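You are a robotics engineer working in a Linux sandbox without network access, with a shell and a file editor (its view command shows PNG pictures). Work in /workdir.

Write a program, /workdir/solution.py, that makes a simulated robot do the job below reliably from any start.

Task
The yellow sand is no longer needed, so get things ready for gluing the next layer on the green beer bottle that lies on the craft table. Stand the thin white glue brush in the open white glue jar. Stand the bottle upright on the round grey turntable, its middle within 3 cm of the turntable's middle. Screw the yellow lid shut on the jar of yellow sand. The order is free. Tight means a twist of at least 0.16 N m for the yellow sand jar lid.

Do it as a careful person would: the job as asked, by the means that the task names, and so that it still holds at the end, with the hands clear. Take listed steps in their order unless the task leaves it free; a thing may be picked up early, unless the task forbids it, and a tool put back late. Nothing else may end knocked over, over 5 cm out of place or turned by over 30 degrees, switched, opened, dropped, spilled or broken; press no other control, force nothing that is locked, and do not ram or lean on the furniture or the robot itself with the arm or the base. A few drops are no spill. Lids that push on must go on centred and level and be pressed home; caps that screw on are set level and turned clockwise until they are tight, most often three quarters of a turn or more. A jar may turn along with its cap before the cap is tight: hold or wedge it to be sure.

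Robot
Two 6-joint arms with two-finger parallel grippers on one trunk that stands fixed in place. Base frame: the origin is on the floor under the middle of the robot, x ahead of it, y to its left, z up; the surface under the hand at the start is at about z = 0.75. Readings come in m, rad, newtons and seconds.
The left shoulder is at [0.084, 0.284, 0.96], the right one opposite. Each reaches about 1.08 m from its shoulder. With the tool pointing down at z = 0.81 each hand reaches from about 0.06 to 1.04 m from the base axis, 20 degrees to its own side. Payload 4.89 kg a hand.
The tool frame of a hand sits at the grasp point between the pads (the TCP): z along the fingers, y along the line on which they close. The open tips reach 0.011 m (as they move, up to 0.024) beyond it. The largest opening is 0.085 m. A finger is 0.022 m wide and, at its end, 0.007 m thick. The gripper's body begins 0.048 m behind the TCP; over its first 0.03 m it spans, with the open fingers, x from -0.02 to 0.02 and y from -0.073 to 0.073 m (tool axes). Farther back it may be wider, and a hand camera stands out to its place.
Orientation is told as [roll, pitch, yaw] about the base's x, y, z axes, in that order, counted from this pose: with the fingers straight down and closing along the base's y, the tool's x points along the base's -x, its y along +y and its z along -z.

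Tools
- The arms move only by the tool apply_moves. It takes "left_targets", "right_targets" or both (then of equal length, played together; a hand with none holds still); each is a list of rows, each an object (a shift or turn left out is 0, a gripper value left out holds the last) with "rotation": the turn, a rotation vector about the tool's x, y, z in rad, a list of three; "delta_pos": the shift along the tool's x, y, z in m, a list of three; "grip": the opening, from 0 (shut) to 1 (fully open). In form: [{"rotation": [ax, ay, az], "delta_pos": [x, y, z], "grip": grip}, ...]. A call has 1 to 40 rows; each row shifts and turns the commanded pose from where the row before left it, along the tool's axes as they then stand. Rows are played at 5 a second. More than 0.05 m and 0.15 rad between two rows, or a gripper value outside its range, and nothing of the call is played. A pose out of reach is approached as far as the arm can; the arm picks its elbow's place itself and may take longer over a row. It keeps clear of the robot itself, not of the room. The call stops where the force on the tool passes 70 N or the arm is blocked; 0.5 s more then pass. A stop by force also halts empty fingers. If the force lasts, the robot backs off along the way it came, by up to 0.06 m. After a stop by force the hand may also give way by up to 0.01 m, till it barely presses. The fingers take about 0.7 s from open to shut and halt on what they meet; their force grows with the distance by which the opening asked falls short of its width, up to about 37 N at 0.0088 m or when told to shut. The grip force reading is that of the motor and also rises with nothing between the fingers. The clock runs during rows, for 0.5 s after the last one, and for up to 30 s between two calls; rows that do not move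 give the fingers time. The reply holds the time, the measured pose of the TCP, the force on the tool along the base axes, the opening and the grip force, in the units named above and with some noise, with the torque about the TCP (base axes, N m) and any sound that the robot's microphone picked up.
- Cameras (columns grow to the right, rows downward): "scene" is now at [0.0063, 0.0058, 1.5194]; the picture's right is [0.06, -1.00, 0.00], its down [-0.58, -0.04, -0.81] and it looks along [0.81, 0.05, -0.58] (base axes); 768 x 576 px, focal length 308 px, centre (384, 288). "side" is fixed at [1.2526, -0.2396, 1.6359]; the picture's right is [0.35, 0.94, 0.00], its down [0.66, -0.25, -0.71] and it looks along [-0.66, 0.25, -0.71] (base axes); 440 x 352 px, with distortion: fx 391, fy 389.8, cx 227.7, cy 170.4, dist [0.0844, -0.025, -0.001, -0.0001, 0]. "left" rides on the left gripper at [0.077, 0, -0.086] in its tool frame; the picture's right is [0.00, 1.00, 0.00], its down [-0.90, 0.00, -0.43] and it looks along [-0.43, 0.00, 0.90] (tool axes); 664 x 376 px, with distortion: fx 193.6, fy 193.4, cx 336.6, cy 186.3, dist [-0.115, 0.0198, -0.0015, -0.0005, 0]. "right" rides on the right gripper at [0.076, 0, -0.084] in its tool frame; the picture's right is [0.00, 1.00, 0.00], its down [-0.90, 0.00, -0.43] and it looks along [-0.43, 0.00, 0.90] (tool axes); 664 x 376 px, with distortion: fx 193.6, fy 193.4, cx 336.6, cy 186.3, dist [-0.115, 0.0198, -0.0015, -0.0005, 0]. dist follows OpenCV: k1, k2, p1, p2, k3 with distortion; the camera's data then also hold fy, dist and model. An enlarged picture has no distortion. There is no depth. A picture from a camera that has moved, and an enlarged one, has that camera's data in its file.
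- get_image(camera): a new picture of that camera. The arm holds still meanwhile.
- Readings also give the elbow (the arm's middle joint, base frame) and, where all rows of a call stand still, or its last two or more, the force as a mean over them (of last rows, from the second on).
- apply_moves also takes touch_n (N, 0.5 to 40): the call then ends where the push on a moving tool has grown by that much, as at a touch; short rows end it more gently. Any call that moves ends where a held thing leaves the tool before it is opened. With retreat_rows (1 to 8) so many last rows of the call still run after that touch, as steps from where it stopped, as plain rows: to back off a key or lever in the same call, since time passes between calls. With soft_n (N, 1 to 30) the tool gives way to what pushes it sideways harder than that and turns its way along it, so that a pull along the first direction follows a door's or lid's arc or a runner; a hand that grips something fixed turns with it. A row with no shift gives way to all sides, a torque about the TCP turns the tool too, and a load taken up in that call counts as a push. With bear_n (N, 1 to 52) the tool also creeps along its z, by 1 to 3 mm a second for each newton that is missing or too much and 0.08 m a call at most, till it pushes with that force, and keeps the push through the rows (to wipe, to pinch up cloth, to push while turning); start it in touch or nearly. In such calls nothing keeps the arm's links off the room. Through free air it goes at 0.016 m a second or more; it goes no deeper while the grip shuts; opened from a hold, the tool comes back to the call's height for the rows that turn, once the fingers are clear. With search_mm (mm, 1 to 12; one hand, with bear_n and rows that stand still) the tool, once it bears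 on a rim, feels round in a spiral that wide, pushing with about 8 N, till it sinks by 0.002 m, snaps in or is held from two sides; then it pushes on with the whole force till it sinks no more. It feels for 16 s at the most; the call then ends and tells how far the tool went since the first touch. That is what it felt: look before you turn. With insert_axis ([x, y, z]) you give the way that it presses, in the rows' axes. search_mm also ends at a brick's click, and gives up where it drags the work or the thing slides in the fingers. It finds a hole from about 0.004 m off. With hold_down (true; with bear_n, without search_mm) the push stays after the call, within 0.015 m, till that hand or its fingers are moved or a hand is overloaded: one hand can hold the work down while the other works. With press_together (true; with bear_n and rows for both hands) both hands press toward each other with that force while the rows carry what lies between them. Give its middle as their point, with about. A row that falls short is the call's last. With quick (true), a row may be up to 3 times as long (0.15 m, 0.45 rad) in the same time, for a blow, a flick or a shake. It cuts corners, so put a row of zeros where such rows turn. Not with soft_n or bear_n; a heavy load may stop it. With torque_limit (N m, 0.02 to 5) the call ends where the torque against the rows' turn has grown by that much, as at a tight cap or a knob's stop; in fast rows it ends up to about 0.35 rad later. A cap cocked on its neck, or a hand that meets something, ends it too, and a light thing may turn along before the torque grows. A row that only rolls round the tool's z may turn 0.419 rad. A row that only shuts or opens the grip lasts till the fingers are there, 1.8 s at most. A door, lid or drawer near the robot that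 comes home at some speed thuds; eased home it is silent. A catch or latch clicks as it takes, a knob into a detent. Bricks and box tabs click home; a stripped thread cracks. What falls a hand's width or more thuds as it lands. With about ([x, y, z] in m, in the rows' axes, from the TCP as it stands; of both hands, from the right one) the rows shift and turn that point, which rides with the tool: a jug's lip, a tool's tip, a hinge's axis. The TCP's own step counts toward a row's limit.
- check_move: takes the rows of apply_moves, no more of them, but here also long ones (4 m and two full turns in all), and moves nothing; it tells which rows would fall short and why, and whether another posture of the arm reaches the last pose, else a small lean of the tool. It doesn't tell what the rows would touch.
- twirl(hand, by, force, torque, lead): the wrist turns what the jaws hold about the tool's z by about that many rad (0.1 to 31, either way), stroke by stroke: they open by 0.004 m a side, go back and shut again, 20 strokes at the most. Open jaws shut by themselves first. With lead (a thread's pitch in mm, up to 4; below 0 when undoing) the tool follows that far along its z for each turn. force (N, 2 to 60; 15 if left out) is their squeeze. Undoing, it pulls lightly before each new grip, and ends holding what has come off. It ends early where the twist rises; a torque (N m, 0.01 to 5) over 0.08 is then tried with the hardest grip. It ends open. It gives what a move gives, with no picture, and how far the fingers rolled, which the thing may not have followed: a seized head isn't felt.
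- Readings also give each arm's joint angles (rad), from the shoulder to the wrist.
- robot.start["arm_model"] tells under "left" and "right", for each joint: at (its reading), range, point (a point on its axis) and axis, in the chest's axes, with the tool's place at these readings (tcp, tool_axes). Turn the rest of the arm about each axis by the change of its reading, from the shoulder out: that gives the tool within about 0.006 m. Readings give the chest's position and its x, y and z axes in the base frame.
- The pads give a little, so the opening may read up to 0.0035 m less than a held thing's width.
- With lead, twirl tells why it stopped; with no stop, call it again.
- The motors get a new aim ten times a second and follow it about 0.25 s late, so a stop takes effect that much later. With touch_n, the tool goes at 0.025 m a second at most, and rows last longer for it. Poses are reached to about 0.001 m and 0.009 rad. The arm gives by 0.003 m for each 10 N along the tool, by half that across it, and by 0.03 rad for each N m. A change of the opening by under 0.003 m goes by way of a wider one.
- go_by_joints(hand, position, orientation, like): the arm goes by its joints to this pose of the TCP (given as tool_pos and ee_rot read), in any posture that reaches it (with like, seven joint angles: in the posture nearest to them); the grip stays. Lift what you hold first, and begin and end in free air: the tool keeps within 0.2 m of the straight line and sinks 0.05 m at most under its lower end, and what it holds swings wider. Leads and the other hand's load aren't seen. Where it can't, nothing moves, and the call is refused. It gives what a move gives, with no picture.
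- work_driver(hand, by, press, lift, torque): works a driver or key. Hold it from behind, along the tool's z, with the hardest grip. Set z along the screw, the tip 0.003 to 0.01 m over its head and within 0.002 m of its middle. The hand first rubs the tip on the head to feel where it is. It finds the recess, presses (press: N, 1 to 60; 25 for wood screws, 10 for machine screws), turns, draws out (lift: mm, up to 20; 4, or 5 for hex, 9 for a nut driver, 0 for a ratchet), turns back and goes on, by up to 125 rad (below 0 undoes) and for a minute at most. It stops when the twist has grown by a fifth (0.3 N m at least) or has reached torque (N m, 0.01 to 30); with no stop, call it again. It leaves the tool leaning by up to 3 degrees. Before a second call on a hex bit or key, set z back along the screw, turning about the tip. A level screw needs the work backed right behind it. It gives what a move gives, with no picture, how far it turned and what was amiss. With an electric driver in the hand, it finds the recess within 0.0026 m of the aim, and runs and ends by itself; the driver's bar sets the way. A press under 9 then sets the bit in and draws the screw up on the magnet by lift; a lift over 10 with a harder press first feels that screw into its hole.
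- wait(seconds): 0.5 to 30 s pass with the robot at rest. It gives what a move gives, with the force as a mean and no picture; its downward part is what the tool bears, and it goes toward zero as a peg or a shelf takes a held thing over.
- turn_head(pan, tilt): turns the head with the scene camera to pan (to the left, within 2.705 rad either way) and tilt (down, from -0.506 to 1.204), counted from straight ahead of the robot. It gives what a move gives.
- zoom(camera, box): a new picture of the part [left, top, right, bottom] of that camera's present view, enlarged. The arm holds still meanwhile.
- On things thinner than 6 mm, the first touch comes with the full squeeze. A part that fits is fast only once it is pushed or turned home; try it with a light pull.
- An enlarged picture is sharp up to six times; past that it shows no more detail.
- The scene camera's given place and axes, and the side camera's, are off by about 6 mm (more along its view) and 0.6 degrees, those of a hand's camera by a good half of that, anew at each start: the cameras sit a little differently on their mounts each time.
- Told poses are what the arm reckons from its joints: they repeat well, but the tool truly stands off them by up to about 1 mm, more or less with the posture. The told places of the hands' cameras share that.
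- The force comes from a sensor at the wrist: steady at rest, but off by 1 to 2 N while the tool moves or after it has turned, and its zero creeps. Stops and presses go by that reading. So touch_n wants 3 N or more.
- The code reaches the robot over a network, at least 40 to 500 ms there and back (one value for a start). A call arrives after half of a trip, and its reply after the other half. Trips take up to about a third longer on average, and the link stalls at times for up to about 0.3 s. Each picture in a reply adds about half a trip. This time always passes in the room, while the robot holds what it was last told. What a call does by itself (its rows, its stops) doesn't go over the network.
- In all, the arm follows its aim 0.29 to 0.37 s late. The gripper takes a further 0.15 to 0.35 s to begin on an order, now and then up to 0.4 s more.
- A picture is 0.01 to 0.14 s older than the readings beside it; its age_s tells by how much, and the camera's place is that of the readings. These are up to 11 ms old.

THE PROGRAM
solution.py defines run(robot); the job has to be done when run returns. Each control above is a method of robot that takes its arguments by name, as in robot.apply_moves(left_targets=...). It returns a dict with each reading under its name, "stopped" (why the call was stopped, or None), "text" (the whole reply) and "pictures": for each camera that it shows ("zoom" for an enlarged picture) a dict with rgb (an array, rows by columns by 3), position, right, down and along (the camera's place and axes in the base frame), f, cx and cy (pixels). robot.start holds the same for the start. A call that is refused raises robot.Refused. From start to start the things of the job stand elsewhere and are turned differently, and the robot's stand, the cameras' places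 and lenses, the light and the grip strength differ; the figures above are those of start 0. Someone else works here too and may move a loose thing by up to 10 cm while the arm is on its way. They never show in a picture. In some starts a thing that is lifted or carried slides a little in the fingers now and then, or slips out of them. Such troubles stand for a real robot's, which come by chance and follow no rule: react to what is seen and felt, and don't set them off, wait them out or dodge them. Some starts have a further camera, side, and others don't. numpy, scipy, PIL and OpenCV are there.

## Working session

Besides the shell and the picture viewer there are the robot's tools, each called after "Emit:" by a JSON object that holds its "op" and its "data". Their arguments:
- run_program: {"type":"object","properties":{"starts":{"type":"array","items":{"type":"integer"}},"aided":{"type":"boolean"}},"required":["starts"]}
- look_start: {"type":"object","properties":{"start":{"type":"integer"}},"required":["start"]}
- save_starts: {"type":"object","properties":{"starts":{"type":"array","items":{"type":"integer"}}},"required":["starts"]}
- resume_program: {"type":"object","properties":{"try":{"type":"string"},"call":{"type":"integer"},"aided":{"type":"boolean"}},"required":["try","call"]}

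Start 0 reads:
t: 0.0
left_tool_pos: [0.573, 0.3753, 1.0554]
left_ee_rot: [0.0, 0.0, 0.0]
left_force: [0.0, 0.0, 0.0]
left_torque: [0.0, 0.0, 0.0]
left_width: 0.0851
left_grasp_force: 0.2
left_joint angles: [-0.176, 0.037, 0.0, 1.759, 1.794, 1.571, -0.176]
left_elbow: [0.0759, 0.4161, 1.3851]
right_tool_pos: [0.5505, -0.1056, 1.0953]
right_ee_rot: [0.002, 0.0, 0.0]
right_force: [0.0, 0.0, 0.0]
right_torque: [0.0, 0.0, 0.0]
right_width: 0.0851
right_grasp_force: 0.1
right_joint angles: [0.337, 0.182, 0.0, 1.494, 1.676, 1.569, 0.337]
right_elbow: [0.1301, -0.3882, 1.378]
chest position: [-0.0001, 0.0, 0.9601]
chest axes: [[1.0, 0.0004, 0.0], [-0.0004, 1.0, 0.0], [0.0, 0.0, 1.0]]
head pan, tilt: [0.063, 0.623]
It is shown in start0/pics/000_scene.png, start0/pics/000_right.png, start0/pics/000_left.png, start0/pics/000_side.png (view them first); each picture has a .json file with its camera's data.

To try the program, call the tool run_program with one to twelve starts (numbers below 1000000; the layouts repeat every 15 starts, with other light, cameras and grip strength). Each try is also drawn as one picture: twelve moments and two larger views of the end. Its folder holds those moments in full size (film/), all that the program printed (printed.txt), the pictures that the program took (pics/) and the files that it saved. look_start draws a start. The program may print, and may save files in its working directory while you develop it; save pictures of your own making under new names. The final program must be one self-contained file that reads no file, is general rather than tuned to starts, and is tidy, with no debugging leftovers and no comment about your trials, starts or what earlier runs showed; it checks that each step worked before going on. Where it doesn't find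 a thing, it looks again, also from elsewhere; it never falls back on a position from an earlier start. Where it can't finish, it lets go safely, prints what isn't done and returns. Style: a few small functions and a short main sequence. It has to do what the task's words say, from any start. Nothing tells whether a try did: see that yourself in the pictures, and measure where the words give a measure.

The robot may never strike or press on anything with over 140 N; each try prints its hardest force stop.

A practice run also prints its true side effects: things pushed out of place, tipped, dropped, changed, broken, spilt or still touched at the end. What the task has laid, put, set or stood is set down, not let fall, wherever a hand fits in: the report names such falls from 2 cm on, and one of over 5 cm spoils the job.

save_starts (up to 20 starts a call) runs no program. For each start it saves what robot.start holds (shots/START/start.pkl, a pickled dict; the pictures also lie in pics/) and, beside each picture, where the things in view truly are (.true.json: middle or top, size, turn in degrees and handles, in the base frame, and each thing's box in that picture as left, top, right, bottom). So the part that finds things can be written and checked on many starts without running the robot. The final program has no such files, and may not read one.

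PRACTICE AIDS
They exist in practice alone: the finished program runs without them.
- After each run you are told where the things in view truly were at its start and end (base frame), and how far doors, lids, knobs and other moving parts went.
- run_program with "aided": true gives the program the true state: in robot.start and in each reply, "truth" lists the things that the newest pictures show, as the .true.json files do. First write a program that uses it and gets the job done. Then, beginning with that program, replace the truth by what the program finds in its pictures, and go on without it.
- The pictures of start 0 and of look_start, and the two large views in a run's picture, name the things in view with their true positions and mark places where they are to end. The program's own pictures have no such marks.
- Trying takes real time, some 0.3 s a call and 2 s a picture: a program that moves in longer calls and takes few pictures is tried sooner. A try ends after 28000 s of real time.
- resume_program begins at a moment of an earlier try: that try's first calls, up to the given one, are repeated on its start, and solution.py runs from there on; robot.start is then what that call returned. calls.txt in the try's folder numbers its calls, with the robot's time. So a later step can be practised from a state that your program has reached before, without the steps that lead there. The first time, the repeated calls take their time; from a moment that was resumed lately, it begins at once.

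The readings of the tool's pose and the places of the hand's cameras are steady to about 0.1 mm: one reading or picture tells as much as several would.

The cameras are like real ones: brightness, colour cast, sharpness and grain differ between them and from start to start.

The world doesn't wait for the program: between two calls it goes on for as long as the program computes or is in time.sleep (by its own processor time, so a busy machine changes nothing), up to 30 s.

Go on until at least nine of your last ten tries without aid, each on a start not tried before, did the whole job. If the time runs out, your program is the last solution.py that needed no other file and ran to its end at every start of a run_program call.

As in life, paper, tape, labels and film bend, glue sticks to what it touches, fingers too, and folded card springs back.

```bash
cd /workdir; ls -laR . | head -50; cat start0/pics/*.json; nproc; free -g; python3 -c "import sys, numpy, scipy, cv2, PIL; print(sys.version, numpy.__version__, scipy.__version__, cv2.__version__, PIL.__version__)"; pip list 2>/dev/null | head -80
```

```text
.:
total 16
drwxr-xr-x  4 agent agent 4096 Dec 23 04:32 .
drwxr-xr-x 22 root  root  4096 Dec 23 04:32 ..
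drwxr-xr-x  2 agent agent 4096 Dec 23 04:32 pics
drwxr-xr-x  3 agent agent 4096 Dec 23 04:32 start0

./pics:
total 8
drwxr-xr-x 2 agent agent 4096 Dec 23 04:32 .
drwxr-xr-x 4 agent agent 4096 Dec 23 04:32 ..

./start0:
total 12
drwxr-xr-x 3 agent agent 4096 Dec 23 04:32 .
drwxr-xr-x 4 agent agent 4096 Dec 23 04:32 ..
drwxr-xr-x 2 agent agent 4096 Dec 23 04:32 pics

./start0/pics:
total 1532
drwxr-xr-x 2 agent agent   4096 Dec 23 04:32 .
drwxr-xr-x 3 agent agent   4096 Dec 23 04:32 ..
-rw-r--r-- 1 agent agent    276 Jan  1  1970 000_left.json
-rw-r--r-- 1 agent agent 341671 Jan  1  1970 000_left.png
-rw-r--r-- 1 agent agent    273 Jan  1  1970 000_right.json
-rw-r--r-- 1 agent agent 332016 Jan  1  1970 000_right.png
-rw-r--r-- 1 agent agent    195 Jan  1  1970 000_scene.json
-rw-r--r-- 1 agent agent 613193 Jan  1  1970 000_scene.png
-rw-r--r-- 1 agent agent    275 Jan  1  1970 000_side.json
-rw-r--r-- 1 agent agent 247030 Jan  1  1970 000_side.png
{"position": [0.4954, 0.3752, 1.1414], "right": [0.0007, 1.0, -0.0005], "down": [0.9024, -0.0004, 0.4309], "along": [0.4309, -0.0008, -0.9024], "f": 193.6, "cx": 336.6, "cy": 186.3, "fy": 193.4, "dist": [-0.115, 0.0198, -0.0015, -0.0005, 0], "model": "radial", "age_s": 0.118}{"position": [0.4743, -0.1047, 1.1805], "right": [0.0003, 1.0, 0.0011], "down": [0.9017, -0.0007, 0.4325], "along": [0.4325, 0.0008, -0.9017], "f": 193.6, "cx": 336.6, "cy": 186.3, "fy": 193.4, "dist": [-0.115, 0.0198, -0.0015, -0.0005, 0], "model": "radial", "age_s": 0.1}{"position": [0.0063, 0.0058, 1.5194], "right": [0.0629, -0.998, 0.0], "down": [-0.5822, -0.0367, -0.8122], "along": [0.8106, 0.0511, -0.5834], "f": 308.0, "cx": 384.0, "cy": 288.0, "age_s": 0.1}{"position": [1.2526, -0.2396, 1.6359], "right": [0.3473, 0.9378, 0.0], "down": [0.6623, -0.2453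, -0.708], "along": [-0.6639, 0.2459, -0.7062], "f": 391.0, "cx": 227.7, "cy": 170.4, "fy": 389.8, "dist": [0.0844, -0.025, -0.001, -0.0001, 0], "model": "radial", "age_s": 0.117}2
               total        used        free      shared  buff/cache   available
Mem:               3           0           3           0           0           3
Swap:              0           0           0
3.13.15 (main, Aug  5 2026, 12:25:43) [GCC 15.3.0] 2.3.5 1.16.1 4.12.0 12.3.0
```

View /workdir/start0/pics/000_scene.png

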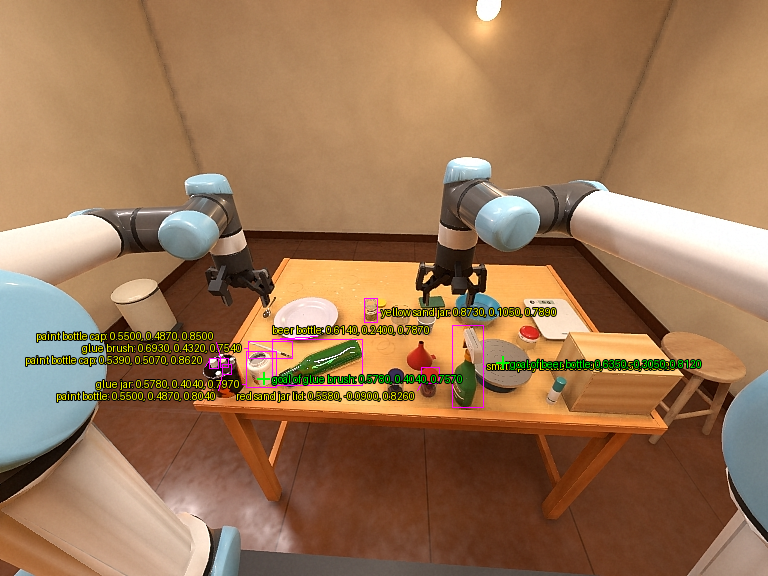

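View /workdir/start0/pics/000_right.png

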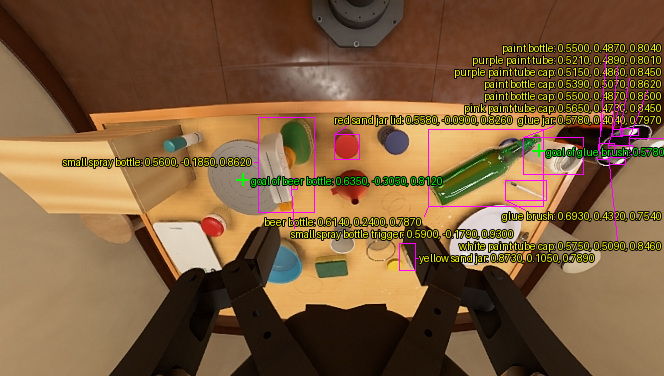

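View /workdir/start0/pics/000_left.png

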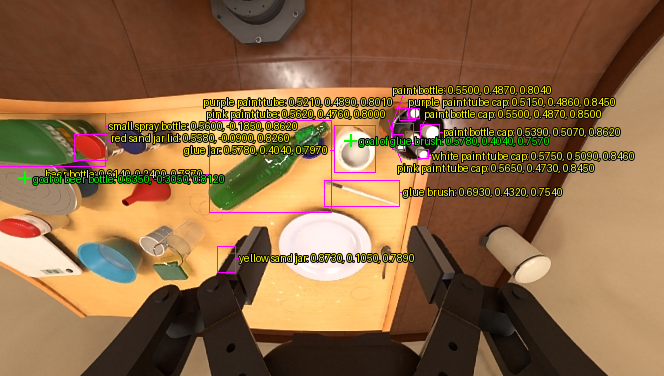

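View /workdir/start0/pics/000_side.png

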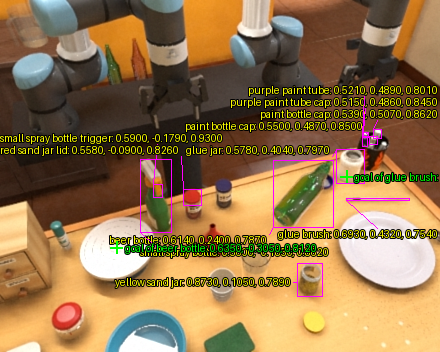

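Emit:
{"op": "save_starts", "data": {"starts": [0,1,2,3,4,5,6,7,8,9,10,11,12,13,14]}}

```text
shots/0: start.pkl, pics/000_scene.true.json, pics/000_right.true.json, pics/000_left.true.json, pics/000_side.true.json
shots/1: start.pkl, pics/000_scene.true.json, pics/000_right.true.json, pics/000_left.true.json, pics/000_side.true.json
shots/2: start.pkl, pics/000_scene.true.json, pics/000_right.true.json, pics/000_left.true.json, pics/000_side.true.json
shots/3: start.pkl, pics/000_scene.true.json, pics/000_right.true.json, pics/000_left.true.json, pics/000_side.true.json
shots/4: start.pkl, pics/000_scene.true.json, pics/000_right.true.json, pics/000_left.true.json, pics/000_side.true.json
shots/5: start.pkl, pics/000_scene.true.json, pics/000_right.true.json, pics/000_left.true.json, pics/000_side.true.json
shots/6: start.pkl, pics/000_scene.true.json, pics/000_right.true.json, pics/000_left.true.json, pics/000_side.true.json
shots/7: start.pkl, pics/000_scene.true.json, pics/000_right.true.json, pics/000_left.true.json, pics/000_side.true.json
shots/8: start.pkl, pics/000_scene.true.json, pics/000_right.true.json, pics/000_left.true.json, pics/000_side.true.json
shots/9: start.pkl, pics/000_scene.true.json, pics/000_right.true.json, pics/000_left.true.json, pics/000_side.true.json
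shots/10: start.pkl, pics/000_scene.true.json, pics/000_right.true.json, pics/000_left.true.json, pics/000_side.true.json
shots/11: start.pkl, pics/000_scene.true.json, pics/000_right.true.json, pics/000_left.true.json, pics/000_side.true.json
shots/12: start.pkl, pics/000_scene.true.json, pics/000_right.true.json, pics/000_left.true.json, pics/000_side.true.json
shots/13: start.pkl, pics/000_scene.true.json, pics/000_right.true.json, pics/000_left.true.json, pics/000_side.true.json
shots/14: start.pkl, pics/000_scene.true.json, pics/000_right.true.json, pics/000_left.true.json, pics/000_side.true.json
```

```bash
cd /workdir; ls shots/0 shots/0/pics; cat shots/0/pics/000_scene.true.json; echo; python3 -c "
import pickle
s=pickle.load(open('shots/0/start.pkl','rb'))
for k,v in s.items():
    if k=='pictures':
        for c,p in v.items(): print(c,{a:(b.shape if a=='rgb' else b) for a,b in p.items()})
    else: print(k,':',v)
"
```

```text
shots/0:
pics
start.pkl

shots/0/pics:
000_left.json
000_left.png
000_left.true.json
000_right.json
000_right.png
000_right.true.json
000_scene.json
000_scene.png
000_scene.true.json
000_side.json
000_side.png
000_side.true.json
{"time_s": 0.0, "things": [{"name": "glue brush", "centre": [0.693, 0.432, 0.754], "size": [0.183, 0.008, 0.008], "yaw": -110.0, "tilt": 1, "foot_top_z": [0.748, 0.76], "box": [248, 341, 292, 358]}, {"name": "glue jar", "centre": [0.578, 0.404, 0.797], "size": [0.067, 0.067, 0.094], "yaw": 90.0, "tilt": 0, "foot_top_z": [0.75, 0.843], "box": [246, 351, 276, 387]}, {"name": "beer bottle", "centre": [0.614, 0.24, 0.787], "size": [0.077, 0.077, 0.278], "yaw": -148.0, "tilt": 90, "foot_top_z": [0.742, 0.833], "box": [272, 339, 362, 385]}, {"name": "banding wheel", "top": [0.635, -0.305, 0.812], "size": [0.124, 0.124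], "yaw": 90.0}, {"name": "yellow sand jar", "centre": [0.873, 0.105, 0.789], "size": [0.047, 0.047, 0.078], "yaw": -78.0, "tilt": 0, "foot_top_z": [0.75, 0.828], "box": [364, 298, 377, 322]}, {"name": "small spray bottle trigger", "centre": [0.59, -0.179, 0.93], "handles": [[0.597, -0.178, 0.925]], "moves": "turns", "axis": [-0.17, 0.98, 0.0], "pivot": [0.586, -0.18, 0.953], "now": -0.0, "shut_open": [0.0, 20.0]}, {"name": "pink paint tube cap", "centre": [0.565, 0.473, 0.845], "size": [0.011, 0.011, 0.01], "yaw": 37.0, "tilt": 5, "foot_top_z": [0.839, 0.85]}, {"name": "paint bottle cap", "centre": [0.55, 0.487, 0.85], "size": [0.016, 0.016, 0.02], "yaw": 60.0, "tilt": 0, "foot_top_z": [0.84, 0.86], "box": [220, 358, 228, 367]}, {"name": "paint bottle cap", "centre": [0.539, 0.507, 0.862], "size": [0.018, 0.018, 0.02], "yaw": 110.0, "tilt": 0, "foot_top_z": [0.852, 0.872], "box": [209, 358, 218, 368]}, {"name": "purple paint tube cap", "centre": [0.515, 0.486, 0.845], "size": [0.013, 0.012, 0.01], "yaw": -67.0, "tilt": 8, "foot_top_z": [0.839, 0.851]}, {"name": "white paint tube cap", "centre": [0.575, 0.509, 0.846], "size": [0.013, 0.012, 0.01], "yaw": 108.0, "tilt": 7, "foot_top_z": [0.84, 0.852]}, {"name": "red sand jar lid", "centre": [0.558, -0.09, 0.826], "size": [0.048, 0.047, 0.011], "yaw": 87.0, "tilt": 0, "foot_top_z": [0.82, 0.831], "box": [421, 367, 439, 383]}, {"name": "pink paint tube", "centre": [0.562, 0.476, 0.8], "size": [0.019, 0.013, 0.093], "yaw": 37.0, "tilt": 5, "foot_top_z": [0.753, 0.847]}, {"name": "small spray bottle", "centre": [0.56, -0.185, 0.862], "size": [0.099, 0.052, 0.225], "yaw": -170.0, "tilt": 0, "foot_top_z": [0.75, 0.975], "box": [452, 325, 483, 407]}, {"name": "purple paint tube", "centre": [0.521, 0.489, 0.801], "size": [0.022,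 0.015, 0.094], "yaw": -67.0, "tilt": 8, "foot_top_z": [0.753, 0.848]}, {"name": "paint bottle", "centre": [0.55, 0.487, 0.804], "size": [0.018, 0.018, 0.1], "yaw": 60.0, "tilt": 0, "foot_top_z": [0.754, 0.854], "box": [222, 364, 231, 374]}]}
stopped : None
text : t: 0.0
left_tool_pos: [0.573, 0.3753, 1.0554]
left_ee_rot: [0.0, 0.0, 0.0]
left_force: [0.0, 0.0, 0.0]
left_torque: [0.0, 0.0, 0.0]
left_width: 0.0851
left_grasp_force: 0.2
left_joint angles: [-0.176, 0.037, 0.0, 1.759, 1.794, 1.571, -0.176]
left_elbow: [0.0759, 0.4161, 1.3851]
right_tool_pos: [0.5505, -0.1056, 1.0953]
right_ee_rot: [0.002, 0.0, 0.0]
right_force: [0.0, 0.0, 0.0]
right_torque: [0.0, 0.0, 0.0]
right_width: 0.0851
right_grasp_force: 0.1
right_joint angles: [0.337, 0.182, 0.0, 1.494, 1.676, 1.569, 0.337]
right_elbow: [0.1301, -0.3882, 1.378]
chest position: [-0.0001, 0.0, 0.9601]
chest axes: [[1.0, 0.0004, 0.0], [-0.0004, 1.0, 0.0], [0.0, 0.0, 1.0]]
head pan, tilt: [0.063, 0.623]
t : 0.0
left_tool_pos : [0.573, 0.3753, 1.0554]
left_ee_rot : [0.0, 0.0, 0.0]
left_force : [0.0, 0.0, 0.0]
left_torque : [0.0, 0.0, 0.0]
left_width : 0.0851
left_grasp_force : 0.2
left_joint angles : [-0.176, 0.037, 0.0, 1.759, 1.794, 1.571, -0.176]
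left_elbow : [0.0759, 0.4161, 1.3851]
right_tool_pos : [0.5505, -0.1056, 1.0953]
right_ee_rot : [0.002, 0.0, 0.0]
right_force : [0.0, 0.0, 0.0]
right_torque : [0.0, 0.0, 0.0]
right_width : 0.0851
right_grasp_force : 0.1
right_joint angles : [0.337, 0.182, 0.0, 1.494, 1.676, 1.569, 0.337]
right_elbow : [0.1301, -0.3882, 1.378]
chest position : [-0.0001, 0.0, 0.9601]
chest axes : [[1.0, 0.0004, 0.0], [-0.0004, 1.0, 0.0], [0.0, 0.0, 1.0]]
head pan, tilt : [0.063, 0.623]
scene {'position': array([0.0063, 0.0058, 1.5194]), 'right': array([ 0.0629, -0.998 ,  0.    ]), 'down': array([-0.5822, -0.0367, -0.8122]), 'along': array([ 0.8106,  0.0511, -0.5834]), 'f': 308.0, 'cx': 384.0, 'cy': 288.0, 'age_s': 0.1, 'rgb': (576, 768, 3)}
right {'position': array([ 0.4743, -0.1047,  1.1805]), 'right': array([3.0e-04, 1.0e+00, 1.1e-03]), 'down': array([ 9.017e-01, -7.000e-04,  4.325e-01]), 'along': array([ 4.325e-01,  8.000e-04, -9.017e-01]), 'f': 193.6, 'cx': 336.6, 'cy': 186.3, 'fy': 193.4, 'dist': array([-0.115 ,  0.0198, -0.0015, -0.0005,  0.    ]), 'model': 'radial', 'age_s': 0.1, 'rgb': (376, 664, 3)}
left {'position': array([0.4954, 0.3752, 1.1414]), 'right': array([ 7.e-04,  1.e+00, -5.e-04]), 'down': array([ 9.024e-01, -4.000e-04,  4.309e-01]), 'along': array([ 4.309e-01, -8.000e-04, -9.024e-01]), 'f': 193.6, 'cx': 336.6, 'cy': 186.3, 'fy': 193.4, 'dist': array([-0.115 ,  0.0198, -0.0015, -0.0005,  0.    ]), 'model': 'radial', 'age_s': 0.118, 'rgb': (376, 664, 3)}
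side {'position': array([ 1.2526, -0.2396,  1.6359]), 'right': array([0.3473, 0.9378, 0.    ]), 'down': array([ 0.6623, -0.2453, -0.708 ]), 'along': array([-0.6639,  0.2459, -0.7062]), 'f': 391.0, 'cx': 227.7, 'cy': 170.4, 'fy': 389.8, 'dist': array([ 0.0844, -0.025 , -0.001 , -0.0001,  0.    ]), 'model': 'radial', 'age_s': 0.117, 'rgb': (352, 440, 3)}
arm_model : {'left': {'at': [-0.17628, 0.03613, 0.0, 1.75929, 1.7949, 1.57062, -0.1768], 'range': [[-2.96706, 2.96706], [-1.65806, 1.95477], [0.0, 0.0], [0.03491, 2.86234], [-1.15192, 4.76475], [-2.96706, 2.96706], [-3.05433, 3.05433]], 'point': [[0.06, 0.42, 0.0], [0.0842, 0.2841, 0.0], [0.0842, 0.2841, 0.0], [0.0764, 0.4158, 0.4247], [0.4526, 0.4828, 0.3374], [0.4749, 0.3578, 0.3374], [0.5732, 0.3753, 0.2373]], 'axis': [[0.0, 0.0, -1.0], [-0.1753, 0.9845, 0.0], [0.0, 0.0, 0.0], [-0.1753, 0.9845, 0.0], [0.1753, -0.9845, 0.0], [0.9845, 0.1753, -0.0006], [0.0006, 0.0002, 1.0]], 'slides': [False, False, False, False, False, False, False], 'tcp': [0.5732, 0.3752, 0.0953], 'tool_axes': [[-1.0, 0.0005, 0.0006], [0.0005, 1.0, -0.0002], [-0.0006, -0.0002, -1.0]]}, 'right': {'at': [0.33737, 0.18134, 0.0, 1.49348, 1.67569, 1.56992, 0.33755], 'range': [[-2.96706, 2.96706], [-1.65806, 1.95477], [0.0, 0.0], [0.03491, 2.86234], [-1.15192, 4.76475], [-2.96706, 2.96706], [-3.05433, 3.05433]], 'point': [[0.06, -0.42, 0.0], [0.0143, -0.2898, 0.0], [0.0143, -0.2898, 0.0], [0.13, -0.388, 0.418], [0.4979, -0.259, 0.3774], [0.4559, -0.1392, 0.3774], [0.5503, -0.1059, 0.2775]], 'axis': [[0.0, 0.0, 1.0], [-0.331, 0.9436, 0.0], [0.0, 0.0, 0.0], [-0.331, 0.9436, 0.0], [0.331, -0.9436, 0.0], [-0.9436, -0.331, -0.001], [0.0006, 0.0012, -1.0]], 'slides': [False, False, False, False, False, False, False], 'tcp': [0.5504, -0.1058, 0.1354], 'tool_axes':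 [[-1.0, 0.0002, -0.0006], [0.0002, 1.0, 0.0012], [0.0006, 0.0012, -1.0]]}}
```

```bash
cd /workdir; mkdir -p dev out; cat > dev/truth.py <<'E'
import json,glob,pickle,sys
def truth(s):
    T={}
    for f in sorted(glob.glob(f'/workdir/shots/{s}/pics/*.true.json')):
        for t in json.load(open(f))['things']:
            T.setdefault(t['name'],t)
    return T
if __name__=='__main__':
  for s in map(int,sys.argv[1:]):
    T=truth(s); st=pickle.load(open(f'/workdir/shots/{s}/start.pkl','rb'))
    print('==',s, list(st['pictures']), st['left_tool_pos'], st['right_tool_pos'], st['head pan, tilt'], st['chest position'])
    for n,t in T.items():
        if any(k in n for k in ['glue','beer','wheel','yellow']):
            print('  ',n,{k:v for k,v in t.items() if k not in('name','box')})
    print('   others:',[n for n in T if not any(k in n for k in ['glue','beer','wheel','yellow'])])
E
python3 dev/truth.py $(seq 0 14)
```

```text
== 0 ['scene', 'right', 'left', 'side'] [0.573, 0.3753, 1.0554] [0.5505, -0.1056, 1.0953] [0.063, 0.623] [-0.0001, 0.0, 0.9601]
   glue brush {'centre': [0.693, 0.432, 0.754], 'size': [0.183, 0.008, 0.008], 'yaw': -110.0, 'tilt': 1, 'foot_top_z': [0.748, 0.76]}
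   glue jar {'centre': [0.578, 0.404, 0.797], 'size': [0.067, 0.067, 0.094], 'yaw': 90.0, 'tilt': 0, 'foot_top_z': [0.75, 0.843]}
   beer bottle {'centre': [0.614, 0.24, 0.787], 'size': [0.077, 0.077, 0.278], 'yaw': -148.0, 'tilt': 90, 'foot_top_z': [0.742, 0.833]}
   banding wheel {'top': [0.635, -0.305, 0.812], 'size': [0.124, 0.124], 'yaw': 90.0}
   yellow sand jar {'centre': [0.873, 0.105, 0.789], 'size': [0.047, 0.047, 0.078], 'yaw': -78.0, 'tilt': 0, 'foot_top_z': [0.75, 0.828]}
   others: ['small spray bottle trigger', 'pink paint tube cap', 'paint bottle cap', 'purple paint tube cap', 'white paint tube cap', 'red sand jar lid', 'pink paint tube', 'small spray bottle', 'purple paint tube', 'paint bottle']
== 1 ['scene', 'right', 'left', 'side'] [0.6627, 0.3251, 1.0762] [0.5297, -0.1825, 1.1539] [-0.031, 0.881] [-0.0001, -0.0, 0.96]
   glue brush {'centre': [0.643, 0.381, 0.754], 'size': [0.183, 0.008, 0.008], 'yaw': -110.0, 'tilt': 1, 'foot_top_z': [0.748, 0.76]}
   glue jar {'centre': [0.528, 0.353, 0.797], 'size': [0.067, 0.067, 0.094], 'yaw': 90.0, 'tilt': 0, 'foot_top_z': [0.75, 0.843]}
   beer bottle {'centre': [0.564, 0.19, 0.787], 'size': [0.077, 0.077, 0.278], 'yaw': -148.0, 'tilt': 90, 'foot_top_z': [0.742, 0.833]}
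   banding wheel {'top': [0.585, -0.355, 0.812], 'size': [0.124, 0.124], 'yaw': 90.0}
   yellow sand jar {'centre': [0.913, -0.067, 0.789], 'size': [0.047, 0.047, 0.078], 'yaw': 44.0, 'tilt': 0, 'foot_top_z': [0.75, 0.828]}
   others: ['small spray bottle trigger', 'pink paint tube cap', 'paint bottle cap', 'white paint tube cap', 'purple paint tube cap', 'small spray bottle', 'pink paint tube', 'red sand jar lid', 'white paint tube', 'paint bottle']
== 2 ['scene', 'right', 'left', 'side'] [0.4999, 0.3326, 1.0554] [0.6128, -0.1894, 1.0575] [-0.009, 0.913] [0.0001, 0.0001, 0.9601]
   glue brush {'centre': [0.693, 0.381, 0.754], 'size': [0.183, 0.008, 0.008], 'yaw': -110.0, 'tilt': 1, 'foot_top_z': [0.748, 0.76]}
   glue jar {'centre': [0.578, 0.353, 0.797], 'size': [0.067, 0.067, 0.094], 'yaw': 90.0, 'tilt': 0, 'foot_top_z': [0.75, 0.843]}
   beer bottle {'centre': [0.614, 0.19, 0.787], 'size': [0.077, 0.077, 0.278], 'yaw': -148.0, 'tilt': 90, 'foot_top_z': [0.742, 0.833]}
   banding wheel {'top': [0.635, -0.355, 0.812], 'size': [0.124, 0.124], 'yaw': 90.0}
   yellow sand jar {'centre': [0.823, 0.068, 0.789], 'size': [0.047, 0.047, 0.078], 'yaw': 111.0, 'tilt': 0, 'foot_top_z': [0.75, 0.828]}
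   others: ['small spray bottle trigger', 'paint bottle cap', 'purple paint tube cap', 'small spray bottle', 'pink paint tube cap', 'red sand jar lid', 'white paint tube cap', 'purple paint tube', 'pink paint tube', 'blue sand jar lid']
== 3 ['scene', 'right', 'left', 'side'] [0.5648, 0.4119, 1.0718] [0.5485, -0.1148, 1.095] [0.08, 0.719] [-0.0002, -0.0001, 0.9598]
   glue brush {'centre': [0.693, 0.432, 0.754], 'size': [0.183, 0.008, 0.008], 'yaw': -110.0, 'tilt': 1, 'foot_top_z': [0.748, 0.76]}
   glue jar {'centre': [0.578, 0.404, 0.797], 'size': [0.067, 0.067, 0.094], 'yaw': 90.0, 'tilt': 0, 'foot_top_z': [0.75, 0.843]}
   beer bottle {'centre': [0.614, 0.24, 0.787], 'size': [0.077, 0.077, 0.278], 'yaw': -148.0, 'tilt': 90, 'foot_top_z': [0.742, 0.833]}
   banding wheel {'top': [0.635, -0.305, 0.812], 'size': [0.124, 0.124], 'yaw': 90.0}
   yellow sand jar {'centre': [0.652, 0.041, 0.789], 'size': [0.047, 0.047, 0.078], 'yaw': -127.0, 'tilt': 0, 'foot_top_z': [0.75, 0.828]}
   others: ['small spray bottle trigger', 'paint bottle cap', 'pink paint tube cap', 'purple paint tube cap', 'white paint tube cap', 'red sand jar lid', 'small spray bottle', 'pink paint tube', 'purple paint tube', 'white paint tube']
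== 4 ['scene', 'right', 'left', 'side'] [0.4846, 0.2816, 1.1607] [0.6075, -0.1559, 1.1058] [0.079, 0.787] [-0.0, 0.0, 0.9599]
   glue brush {'centre': [0.643, 0.381, 0.754], 'size': [0.183, 0.008, 0.008], 'yaw': -110.0, 'tilt': 1, 'foot_top_z': [0.748, 0.76]}
   glue jar {'centre': [0.528, 0.353, 0.797], 'size': [0.067, 0.067, 0.094], 'yaw': 90.0, 'tilt': 0, 'foot_top_z': [0.75, 0.843]}
   beer bottle {'centre': [0.564, 0.19, 0.787], 'size': [0.077, 0.077, 0.278], 'yaw': -148.0, 'tilt': 90, 'foot_top_z': [0.742, 0.833]}
   banding wheel {'top': [0.585, -0.355, 0.812], 'size': [0.124, 0.124], 'yaw': 90.0}
   yellow sand jar {'centre': [0.774, 0.086, 0.789], 'size': [0.047, 0.047, 0.078], 'yaw': 179.0, 'tilt': 0, 'foot_top_z': [0.75, 0.828]}
   others: ['small spray bottle trigger', 'red sand jar lid', 'small spray bottle', 'blue sand jar lid', 'funnel', 'red sand jar', 'paint bottle cap', 'pink paint tube cap', 'purple paint tube cap', 'blue sand jar']
== 5 ['scene', 'right', 'left', 'side'] [0.5565, 0.3891, 1.0813] [0.6068, -0.166, 1.0605] [0.157, 0.997] [0.0, -0.0001, 0.96]
   glue brush {'centre': [0.693, 0.431, 0.754], 'size': [0.183, 0.008, 0.008], 'yaw': -110.0, 'tilt': 1, 'foot_top_z': [0.748, 0.76]}
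   glue jar {'centre': [0.578, 0.403, 0.797], 'size': [0.067, 0.067, 0.094], 'yaw': 90.0, 'tilt': 0, 'foot_top_z': [0.75, 0.843]}
   beer bottle {'centre': [0.614, 0.24, 0.787], 'size': [0.077, 0.077, 0.278], 'yaw': -148.0, 'tilt': 90, 'foot_top_z': [0.742, 0.833]}
   banding wheel {'top': [0.635, -0.305, 0.812], 'size': [0.124, 0.124], 'yaw': 90.0}
   yellow sand jar {'centre': [0.809, 0.132, 0.789], 'size': [0.047, 0.047, 0.078], 'yaw': -162.0, 'tilt': 0, 'foot_top_z': [0.75, 0.828]}
   banding wheel plate {'centre': [0.635, -0.305, 0.805], 'handles': [[0.725, -0.305, 0.806]], 'moves': 'turns', 'axis': [0.0, 0.0, 1.0], 'pivot': [0.635, -0.305, 0.8], 'now': -0.0, 'shut_open': [0.0, 360.0]}
   others: ['small spray bottle trigger', 'small spray bottle', 'paint bottle cap', 'red sand jar lid', 'pink paint tube cap', 'purple paint tube cap', 'white paint tube cap', 'pink paint tube', 'red sand jar']
== 6 ['scene', 'right', 'left', 'side'] [0.5542, 0.335, 1.1616] [0.5486, -0.1128, 1.1389] [0.147, 0.716] [0.0, 0.0001, 0.96]
   glue brush {'centre': [0.693, 0.381, 0.754], 'size': [0.183, 0.008, 0.008], 'yaw': -110.0, 'tilt': 1, 'foot_top_z': [0.748, 0.76]}
   glue jar {'centre': [0.578, 0.353, 0.797], 'size': [0.067, 0.067, 0.094], 'yaw': 90.0, 'tilt': 0, 'foot_top_z': [0.75, 0.843]}
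   beer bottle {'centre': [0.614, 0.19, 0.787], 'size': [0.077, 0.077, 0.278], 'yaw': -148.0, 'tilt': 90, 'foot_top_z': [0.742, 0.833]}
   banding wheel {'top': [0.635, -0.355, 0.812], 'size': [0.124, 0.124], 'yaw': 90.0}
   yellow sand jar {'centre': [0.774, 0.048, 0.789], 'size': [0.047, 0.047, 0.078], 'yaw': -100.0, 'tilt': 0, 'foot_top_z': [0.75, 0.828]}
   others: ['small spray bottle trigger', 'red sand jar lid', 'blue sand jar lid', 'paint bottle cap', 'small spray bottle', 'pink paint tube cap', 'purple paint tube cap', 'white paint tube cap', 'red sand jar', 'blue sand jar']
== 7 ['scene', 'right', 'left', 'side'] [0.5289, 0.2762, 1.1382] [0.5439, -0.1346, 1.1426] [0.063, 0.723] [-0.0001, -0.0, 0.9599]
   glue brush {'centre': [0.643, 0.381, 0.754], 'size': [0.183, 0.008, 0.008], 'yaw': -110.0, 'tilt': 1, 'foot_top_z': [0.748, 0.76]}
   glue jar {'centre': [0.528, 0.353, 0.797], 'size': [0.067, 0.067, 0.094], 'yaw': 90.0, 'tilt': 0, 'foot_top_z': [0.75, 0.843]}
   beer bottle {'centre': [0.564, 0.19, 0.787], 'size': [0.077, 0.077, 0.278], 'yaw': -148.0, 'tilt': 90, 'foot_top_z': [0.742, 0.833]}
   banding wheel {'top': [0.585, -0.355, 0.812], 'size': [0.124, 0.124], 'yaw': 90.0}
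   yellow sand jar {'centre': [0.954, -0.055, 0.789], 'size': [0.047, 0.047, 0.078], 'yaw': 169.0, 'tilt': 0, 'foot_top_z': [0.75, 0.828]}
   others: ['small spray bottle trigger', 'red sand jar lid', 'small spray bottle', 'pink paint tube cap', 'paint bottle cap', 'blue sand jar lid', 'purple paint tube cap', 'white paint tube cap', 'red sand jar', 'pink paint tube']
== 8 ['scene', 'right', 'left', 'side'] [0.5032, 0.2473, 1.1609] [0.5442, -0.1335, 1.1167] [0.098, 0.759] [0.0001, 0.0001, 0.9602]
   glue brush {'centre': [0.693, 0.381, 0.754], 'size': [0.183, 0.008, 0.008], 'yaw': -110.0, 'tilt': 1, 'foot_top_z': [0.748, 0.76]}
   glue jar {'centre': [0.578, 0.353, 0.797], 'size': [0.067, 0.067, 0.094], 'yaw': 90.0, 'tilt': 0, 'foot_top_z': [0.75, 0.843]}
   beer bottle {'centre': [0.614, 0.19, 0.787], 'size': [0.077, 0.077, 0.278], 'yaw': -148.0, 'tilt': 90, 'foot_top_z': [0.742, 0.833]}
   banding wheel {'top': [0.635, -0.355, 0.812], 'size': [0.124, 0.124], 'yaw': 90.0}
   yellow sand jar {'centre': [0.937, -0.073, 0.789], 'size': [0.047, 0.047, 0.078], 'yaw': -139.0, 'tilt': 0, 'foot_top_z': [0.75, 0.828]}
   others: ['small spray bottle trigger', 'red sand jar lid', 'small spray bottle', 'blue sand jar lid', 'red sand jar', 'blue sand jar', 'paint bottle cap', 'funnel', 'pink paint tube cap', 'purple paint tube cap']
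== 9 ['scene', 'right', 'left', 'side'] [0.5122, 0.2275, 1.151] [0.6135, -0.2049, 1.1029] [0.099, 0.895] [-0.0001, -0.0001, 0.9601]
   glue brush {'centre': [0.729, 0.412, 0.754], 'size': [0.183, 0.008, 0.008], 'yaw': 167.0, 'tilt': 1, 'foot_top_z': [0.748, 0.76]}
   glue jar {'centre': [0.578, 0.303, 0.797], 'size': [0.067, 0.067, 0.094], 'yaw': 90.0, 'tilt': 0, 'foot_top_z': [0.75, 0.843]}
   beer bottle {'centre': [0.614, 0.14, 0.787], 'size': [0.077, 0.077, 0.278], 'yaw': -148.0, 'tilt': 90, 'foot_top_z': [0.742, 0.833]}
   banding wheel {'top': [0.635, -0.405, 0.812], 'size': [0.124, 0.124], 'yaw': 90.0}
   yellow sand jar {'centre': [0.677, -0.06, 0.789], 'size': [0.047, 0.047, 0.078], 'yaw': -87.0, 'tilt': 0, 'foot_top_z': [0.75, 0.828]}
   others: ['small spray bottle trigger', 'red sand jar lid', 'small spray bottle', 'blue sand jar lid', 'red sand jar', 'funnel', 'paint bottle cap', 'pink paint tube cap', 'blue sand jar', 'purple paint tube cap']
== 10 ['scene', 'right', 'left', 'side'] [0.6205, 0.459, 1.0904] [0.5315, -0.179, 1.1002] [0.063, 0.805] [0.0001, -0.0002, 0.9601]
   glue brush {'centre': [0.643, 0.381, 0.754], 'size': [0.183, 0.008, 0.008], 'yaw': -110.0, 'tilt': 1, 'foot_top_z': [0.748, 0.76]}
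   glue jar {'centre': [0.528, 0.353, 0.797], 'size': [0.067, 0.067, 0.094], 'yaw': 90.0, 'tilt': 0, 'foot_top_z': [0.75, 0.843]}
   beer bottle {'centre': [0.564, 0.19, 0.787], 'size': [0.077, 0.077, 0.278], 'yaw': -148.0, 'tilt': 90, 'foot_top_z': [0.742, 0.833]}
   banding wheel {'top': [0.585, -0.355, 0.812], 'size': [0.124, 0.124], 'yaw': 90.0}
   yellow sand jar {'centre': [0.815, 0.1, 0.789], 'size': [0.047, 0.047, 0.078], 'yaw': -138.0, 'tilt': 0, 'foot_top_z': [0.75, 0.828]}
   others: ['small spray bottle trigger', 'white paint tube cap', 'paint bottle cap', 'pink paint tube cap', 'small spray bottle', 'red sand jar lid', 'purple paint tube cap', 'white paint tube', 'blue sand jar lid', 'pink paint tube']
== 11 ['scene', 'right', 'left', 'side'] [0.5583, 0.2712, 1.1007] [0.5484, -0.1168, 1.1477] [0.159, 0.841] [0.0002, -0.0001, 0.96]
   glue brush {'centre': [0.743, 0.381, 0.754], 'size': [0.183, 0.008, 0.008], 'yaw': -110.0, 'tilt': 1, 'foot_top_z': [0.748, 0.76]}
   glue jar {'centre': [0.628, 0.353, 0.797], 'size': [0.067, 0.067, 0.094], 'yaw': 90.0, 'tilt': 0, 'foot_top_z': [0.75, 0.843]}
   beer bottle {'centre': [0.664, 0.19, 0.787], 'size': [0.077, 0.077, 0.278], 'yaw': -148.0, 'tilt': 90, 'foot_top_z': [0.742, 0.833]}
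   banding wheel {'top': [0.685, -0.355, 0.812], 'size': [0.124, 0.124], 'yaw': 90.0}
   yellow sand jar {'centre': [0.878, 0.088, 0.789], 'size': [0.047, 0.047, 0.078], 'yaw': 167.0, 'tilt': 0, 'foot_top_z': [0.75, 0.828]}
   others: ['small spray bottle trigger', 'paint bottle cap', 'pink paint tube cap', 'purple paint tube cap', 'white paint tube cap', 'red sand jar lid', 'blue sand jar lid', 'pink paint tube', 'small spray bottle', 'purple paint tube']
== 12 ['scene', 'right', 'left', 'side'] [0.4923, 0.2679, 1.1612] [0.5191, -0.2121, 1.073] [-0.021, 0.796] [-0.0001, -0.0001, 0.96]
   glue brush {'centre': [0.674, 0.378, 0.754], 'size': [0.183, 0.008, 0.008], 'yaw': 180.0, 'tilt': 1, 'foot_top_z': [0.748, 0.76]}
   glue jar {'centre': [0.528, 0.303, 0.797], 'size': [0.067, 0.067, 0.094], 'yaw': 90.0, 'tilt': 0, 'foot_top_z': [0.75, 0.843]}
   beer bottle {'centre': [0.564, 0.14, 0.787], 'size': [0.077, 0.077, 0.278], 'yaw': -148.0, 'tilt': 90, 'foot_top_z': [0.742, 0.833]}
   banding wheel {'top': [0.585, -0.405, 0.812], 'size': [0.124, 0.124], 'yaw': 90.0}
   yellow sand jar {'centre': [0.735, -0.018, 0.789], 'size': [0.047, 0.047, 0.078], 'yaw': 70.0, 'tilt': 0, 'foot_top_z': [0.75, 0.828]}
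   banding wheel plate {'centre': [0.585, -0.405, 0.805], 'handles': [[0.675, -0.405, 0.806]], 'moves': 'turns', 'axis': [0.0, 0.0, 1.0], 'pivot': [0.585, -0.405, 0.8], 'now': -0.0, 'shut_open': [0.0, 360.0]}
   others: ['small spray bottle trigger', 'red sand jar lid', 'small spray bottle', 'blue sand jar lid', 'red sand jar', 'blue sand jar', 'funnel', 'paint bottle cap', 'pink paint tube cap']
== 13 ['scene', 'right', 'left', 'side'] [0.563, 0.397, 1.0633] [0.5973, -0.2249, 1.1202] [-0.056, 0.724] [-0.0, -0.0, 0.9599]
   glue brush {'centre': [0.693, 0.381, 0.754], 'size': [0.183, 0.008, 0.008], 'yaw': -110.0, 'tilt': 1, 'foot_top_z': [0.748, 0.76]}
   glue jar {'centre': [0.578, 0.353, 0.797], 'size': [0.067, 0.067, 0.094], 'yaw': 90.0, 'tilt': 0, 'foot_top_z': [0.75, 0.843]}
   beer bottle {'centre': [0.614, 0.19, 0.787], 'size': [0.077, 0.077, 0.278], 'yaw': -148.0, 'tilt': 90, 'foot_top_z': [0.742, 0.833]}
   banding wheel {'top': [0.635, -0.355, 0.812], 'size': [0.124, 0.124], 'yaw': 90.0}
   yellow sand jar {'centre': [0.855, 0.026, 0.789], 'size': [0.047, 0.047, 0.078], 'yaw': 146.0, 'tilt': 0, 'foot_top_z': [0.75, 0.828]}
   others: ['small spray bottle trigger', 'paint bottle cap', 'pink paint tube cap', 'white paint tube cap', 'purple paint tube cap', 'pink paint tube', 'white paint tube', 'purple paint tube', 'paint bottle']
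== 14 ['scene', 'right', 'left', 'side'] [0.5243, 0.3668, 1.1056] [0.5472, -0.122, 1.0701] [0.042, 0.923] [-0.0, -0.0, 0.96]
   glue brush {'centre': [0.693, 0.431, 0.754], 'size': [0.183, 0.008, 0.008], 'yaw': -110.0, 'tilt': 1, 'foot_top_z': [0.748, 0.76]}
   glue jar {'centre': [0.578, 0.403, 0.797], 'size': [0.067, 0.067, 0.094], 'yaw': 90.0, 'tilt': 0, 'foot_top_z': [0.75, 0.843]}
   beer bottle {'centre': [0.614, 0.24, 0.787], 'size': [0.077, 0.077, 0.278], 'yaw': -148.0, 'tilt': 90, 'foot_top_z': [0.742, 0.833]}
   banding wheel {'top': [0.635, -0.305, 0.812], 'size': [0.124, 0.124], 'yaw': 90.0}
   yellow sand jar {'centre': [0.864, 0.075, 0.789], 'size': [0.047, 0.047, 0.078], 'yaw': 145.0, 'tilt': 0, 'foot_top_z': [0.75, 0.828]}
   others: ['small spray bottle trigger', 'small spray bottle', 'red sand jar lid', 'blue sand jar lid', 'paint bottle cap', 'pink paint tube cap', 'purple paint tube cap', 'red sand jar', 'white paint tube cap', 'blue sand jar']
```

```bash
cd /workdir; cat > dev/mont.py <<'E'
import pickle,sys,numpy as np,cv2
from PIL import Image
ims=[]
for s in range(15):
    st=pickle.load(open(f'/workdir/shots/{s}/start.pkl','rb'))
    im=st['pictures']['scene']['rgb'][220:480,130:700]
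    im=cv2.resize(im,None,fx=1.7,fy=1.7,interpolation=cv2.INTER_CUBIC)
    cv2.putText(im,str(s),(10,30),0,1,(255,255,0),2)
    ims.append(im)
ims.append(ims[0]*0)
for k in range(0,16,4):
    Image.fromarray(np.vstack([np.hstack(ims[k:k+2]),np.hstack(ims[k+2:k+4])])).save(f'/workdir/out/m{k//4}.png')
E
python3 dev/mont.py
```

```text
(no output)
```

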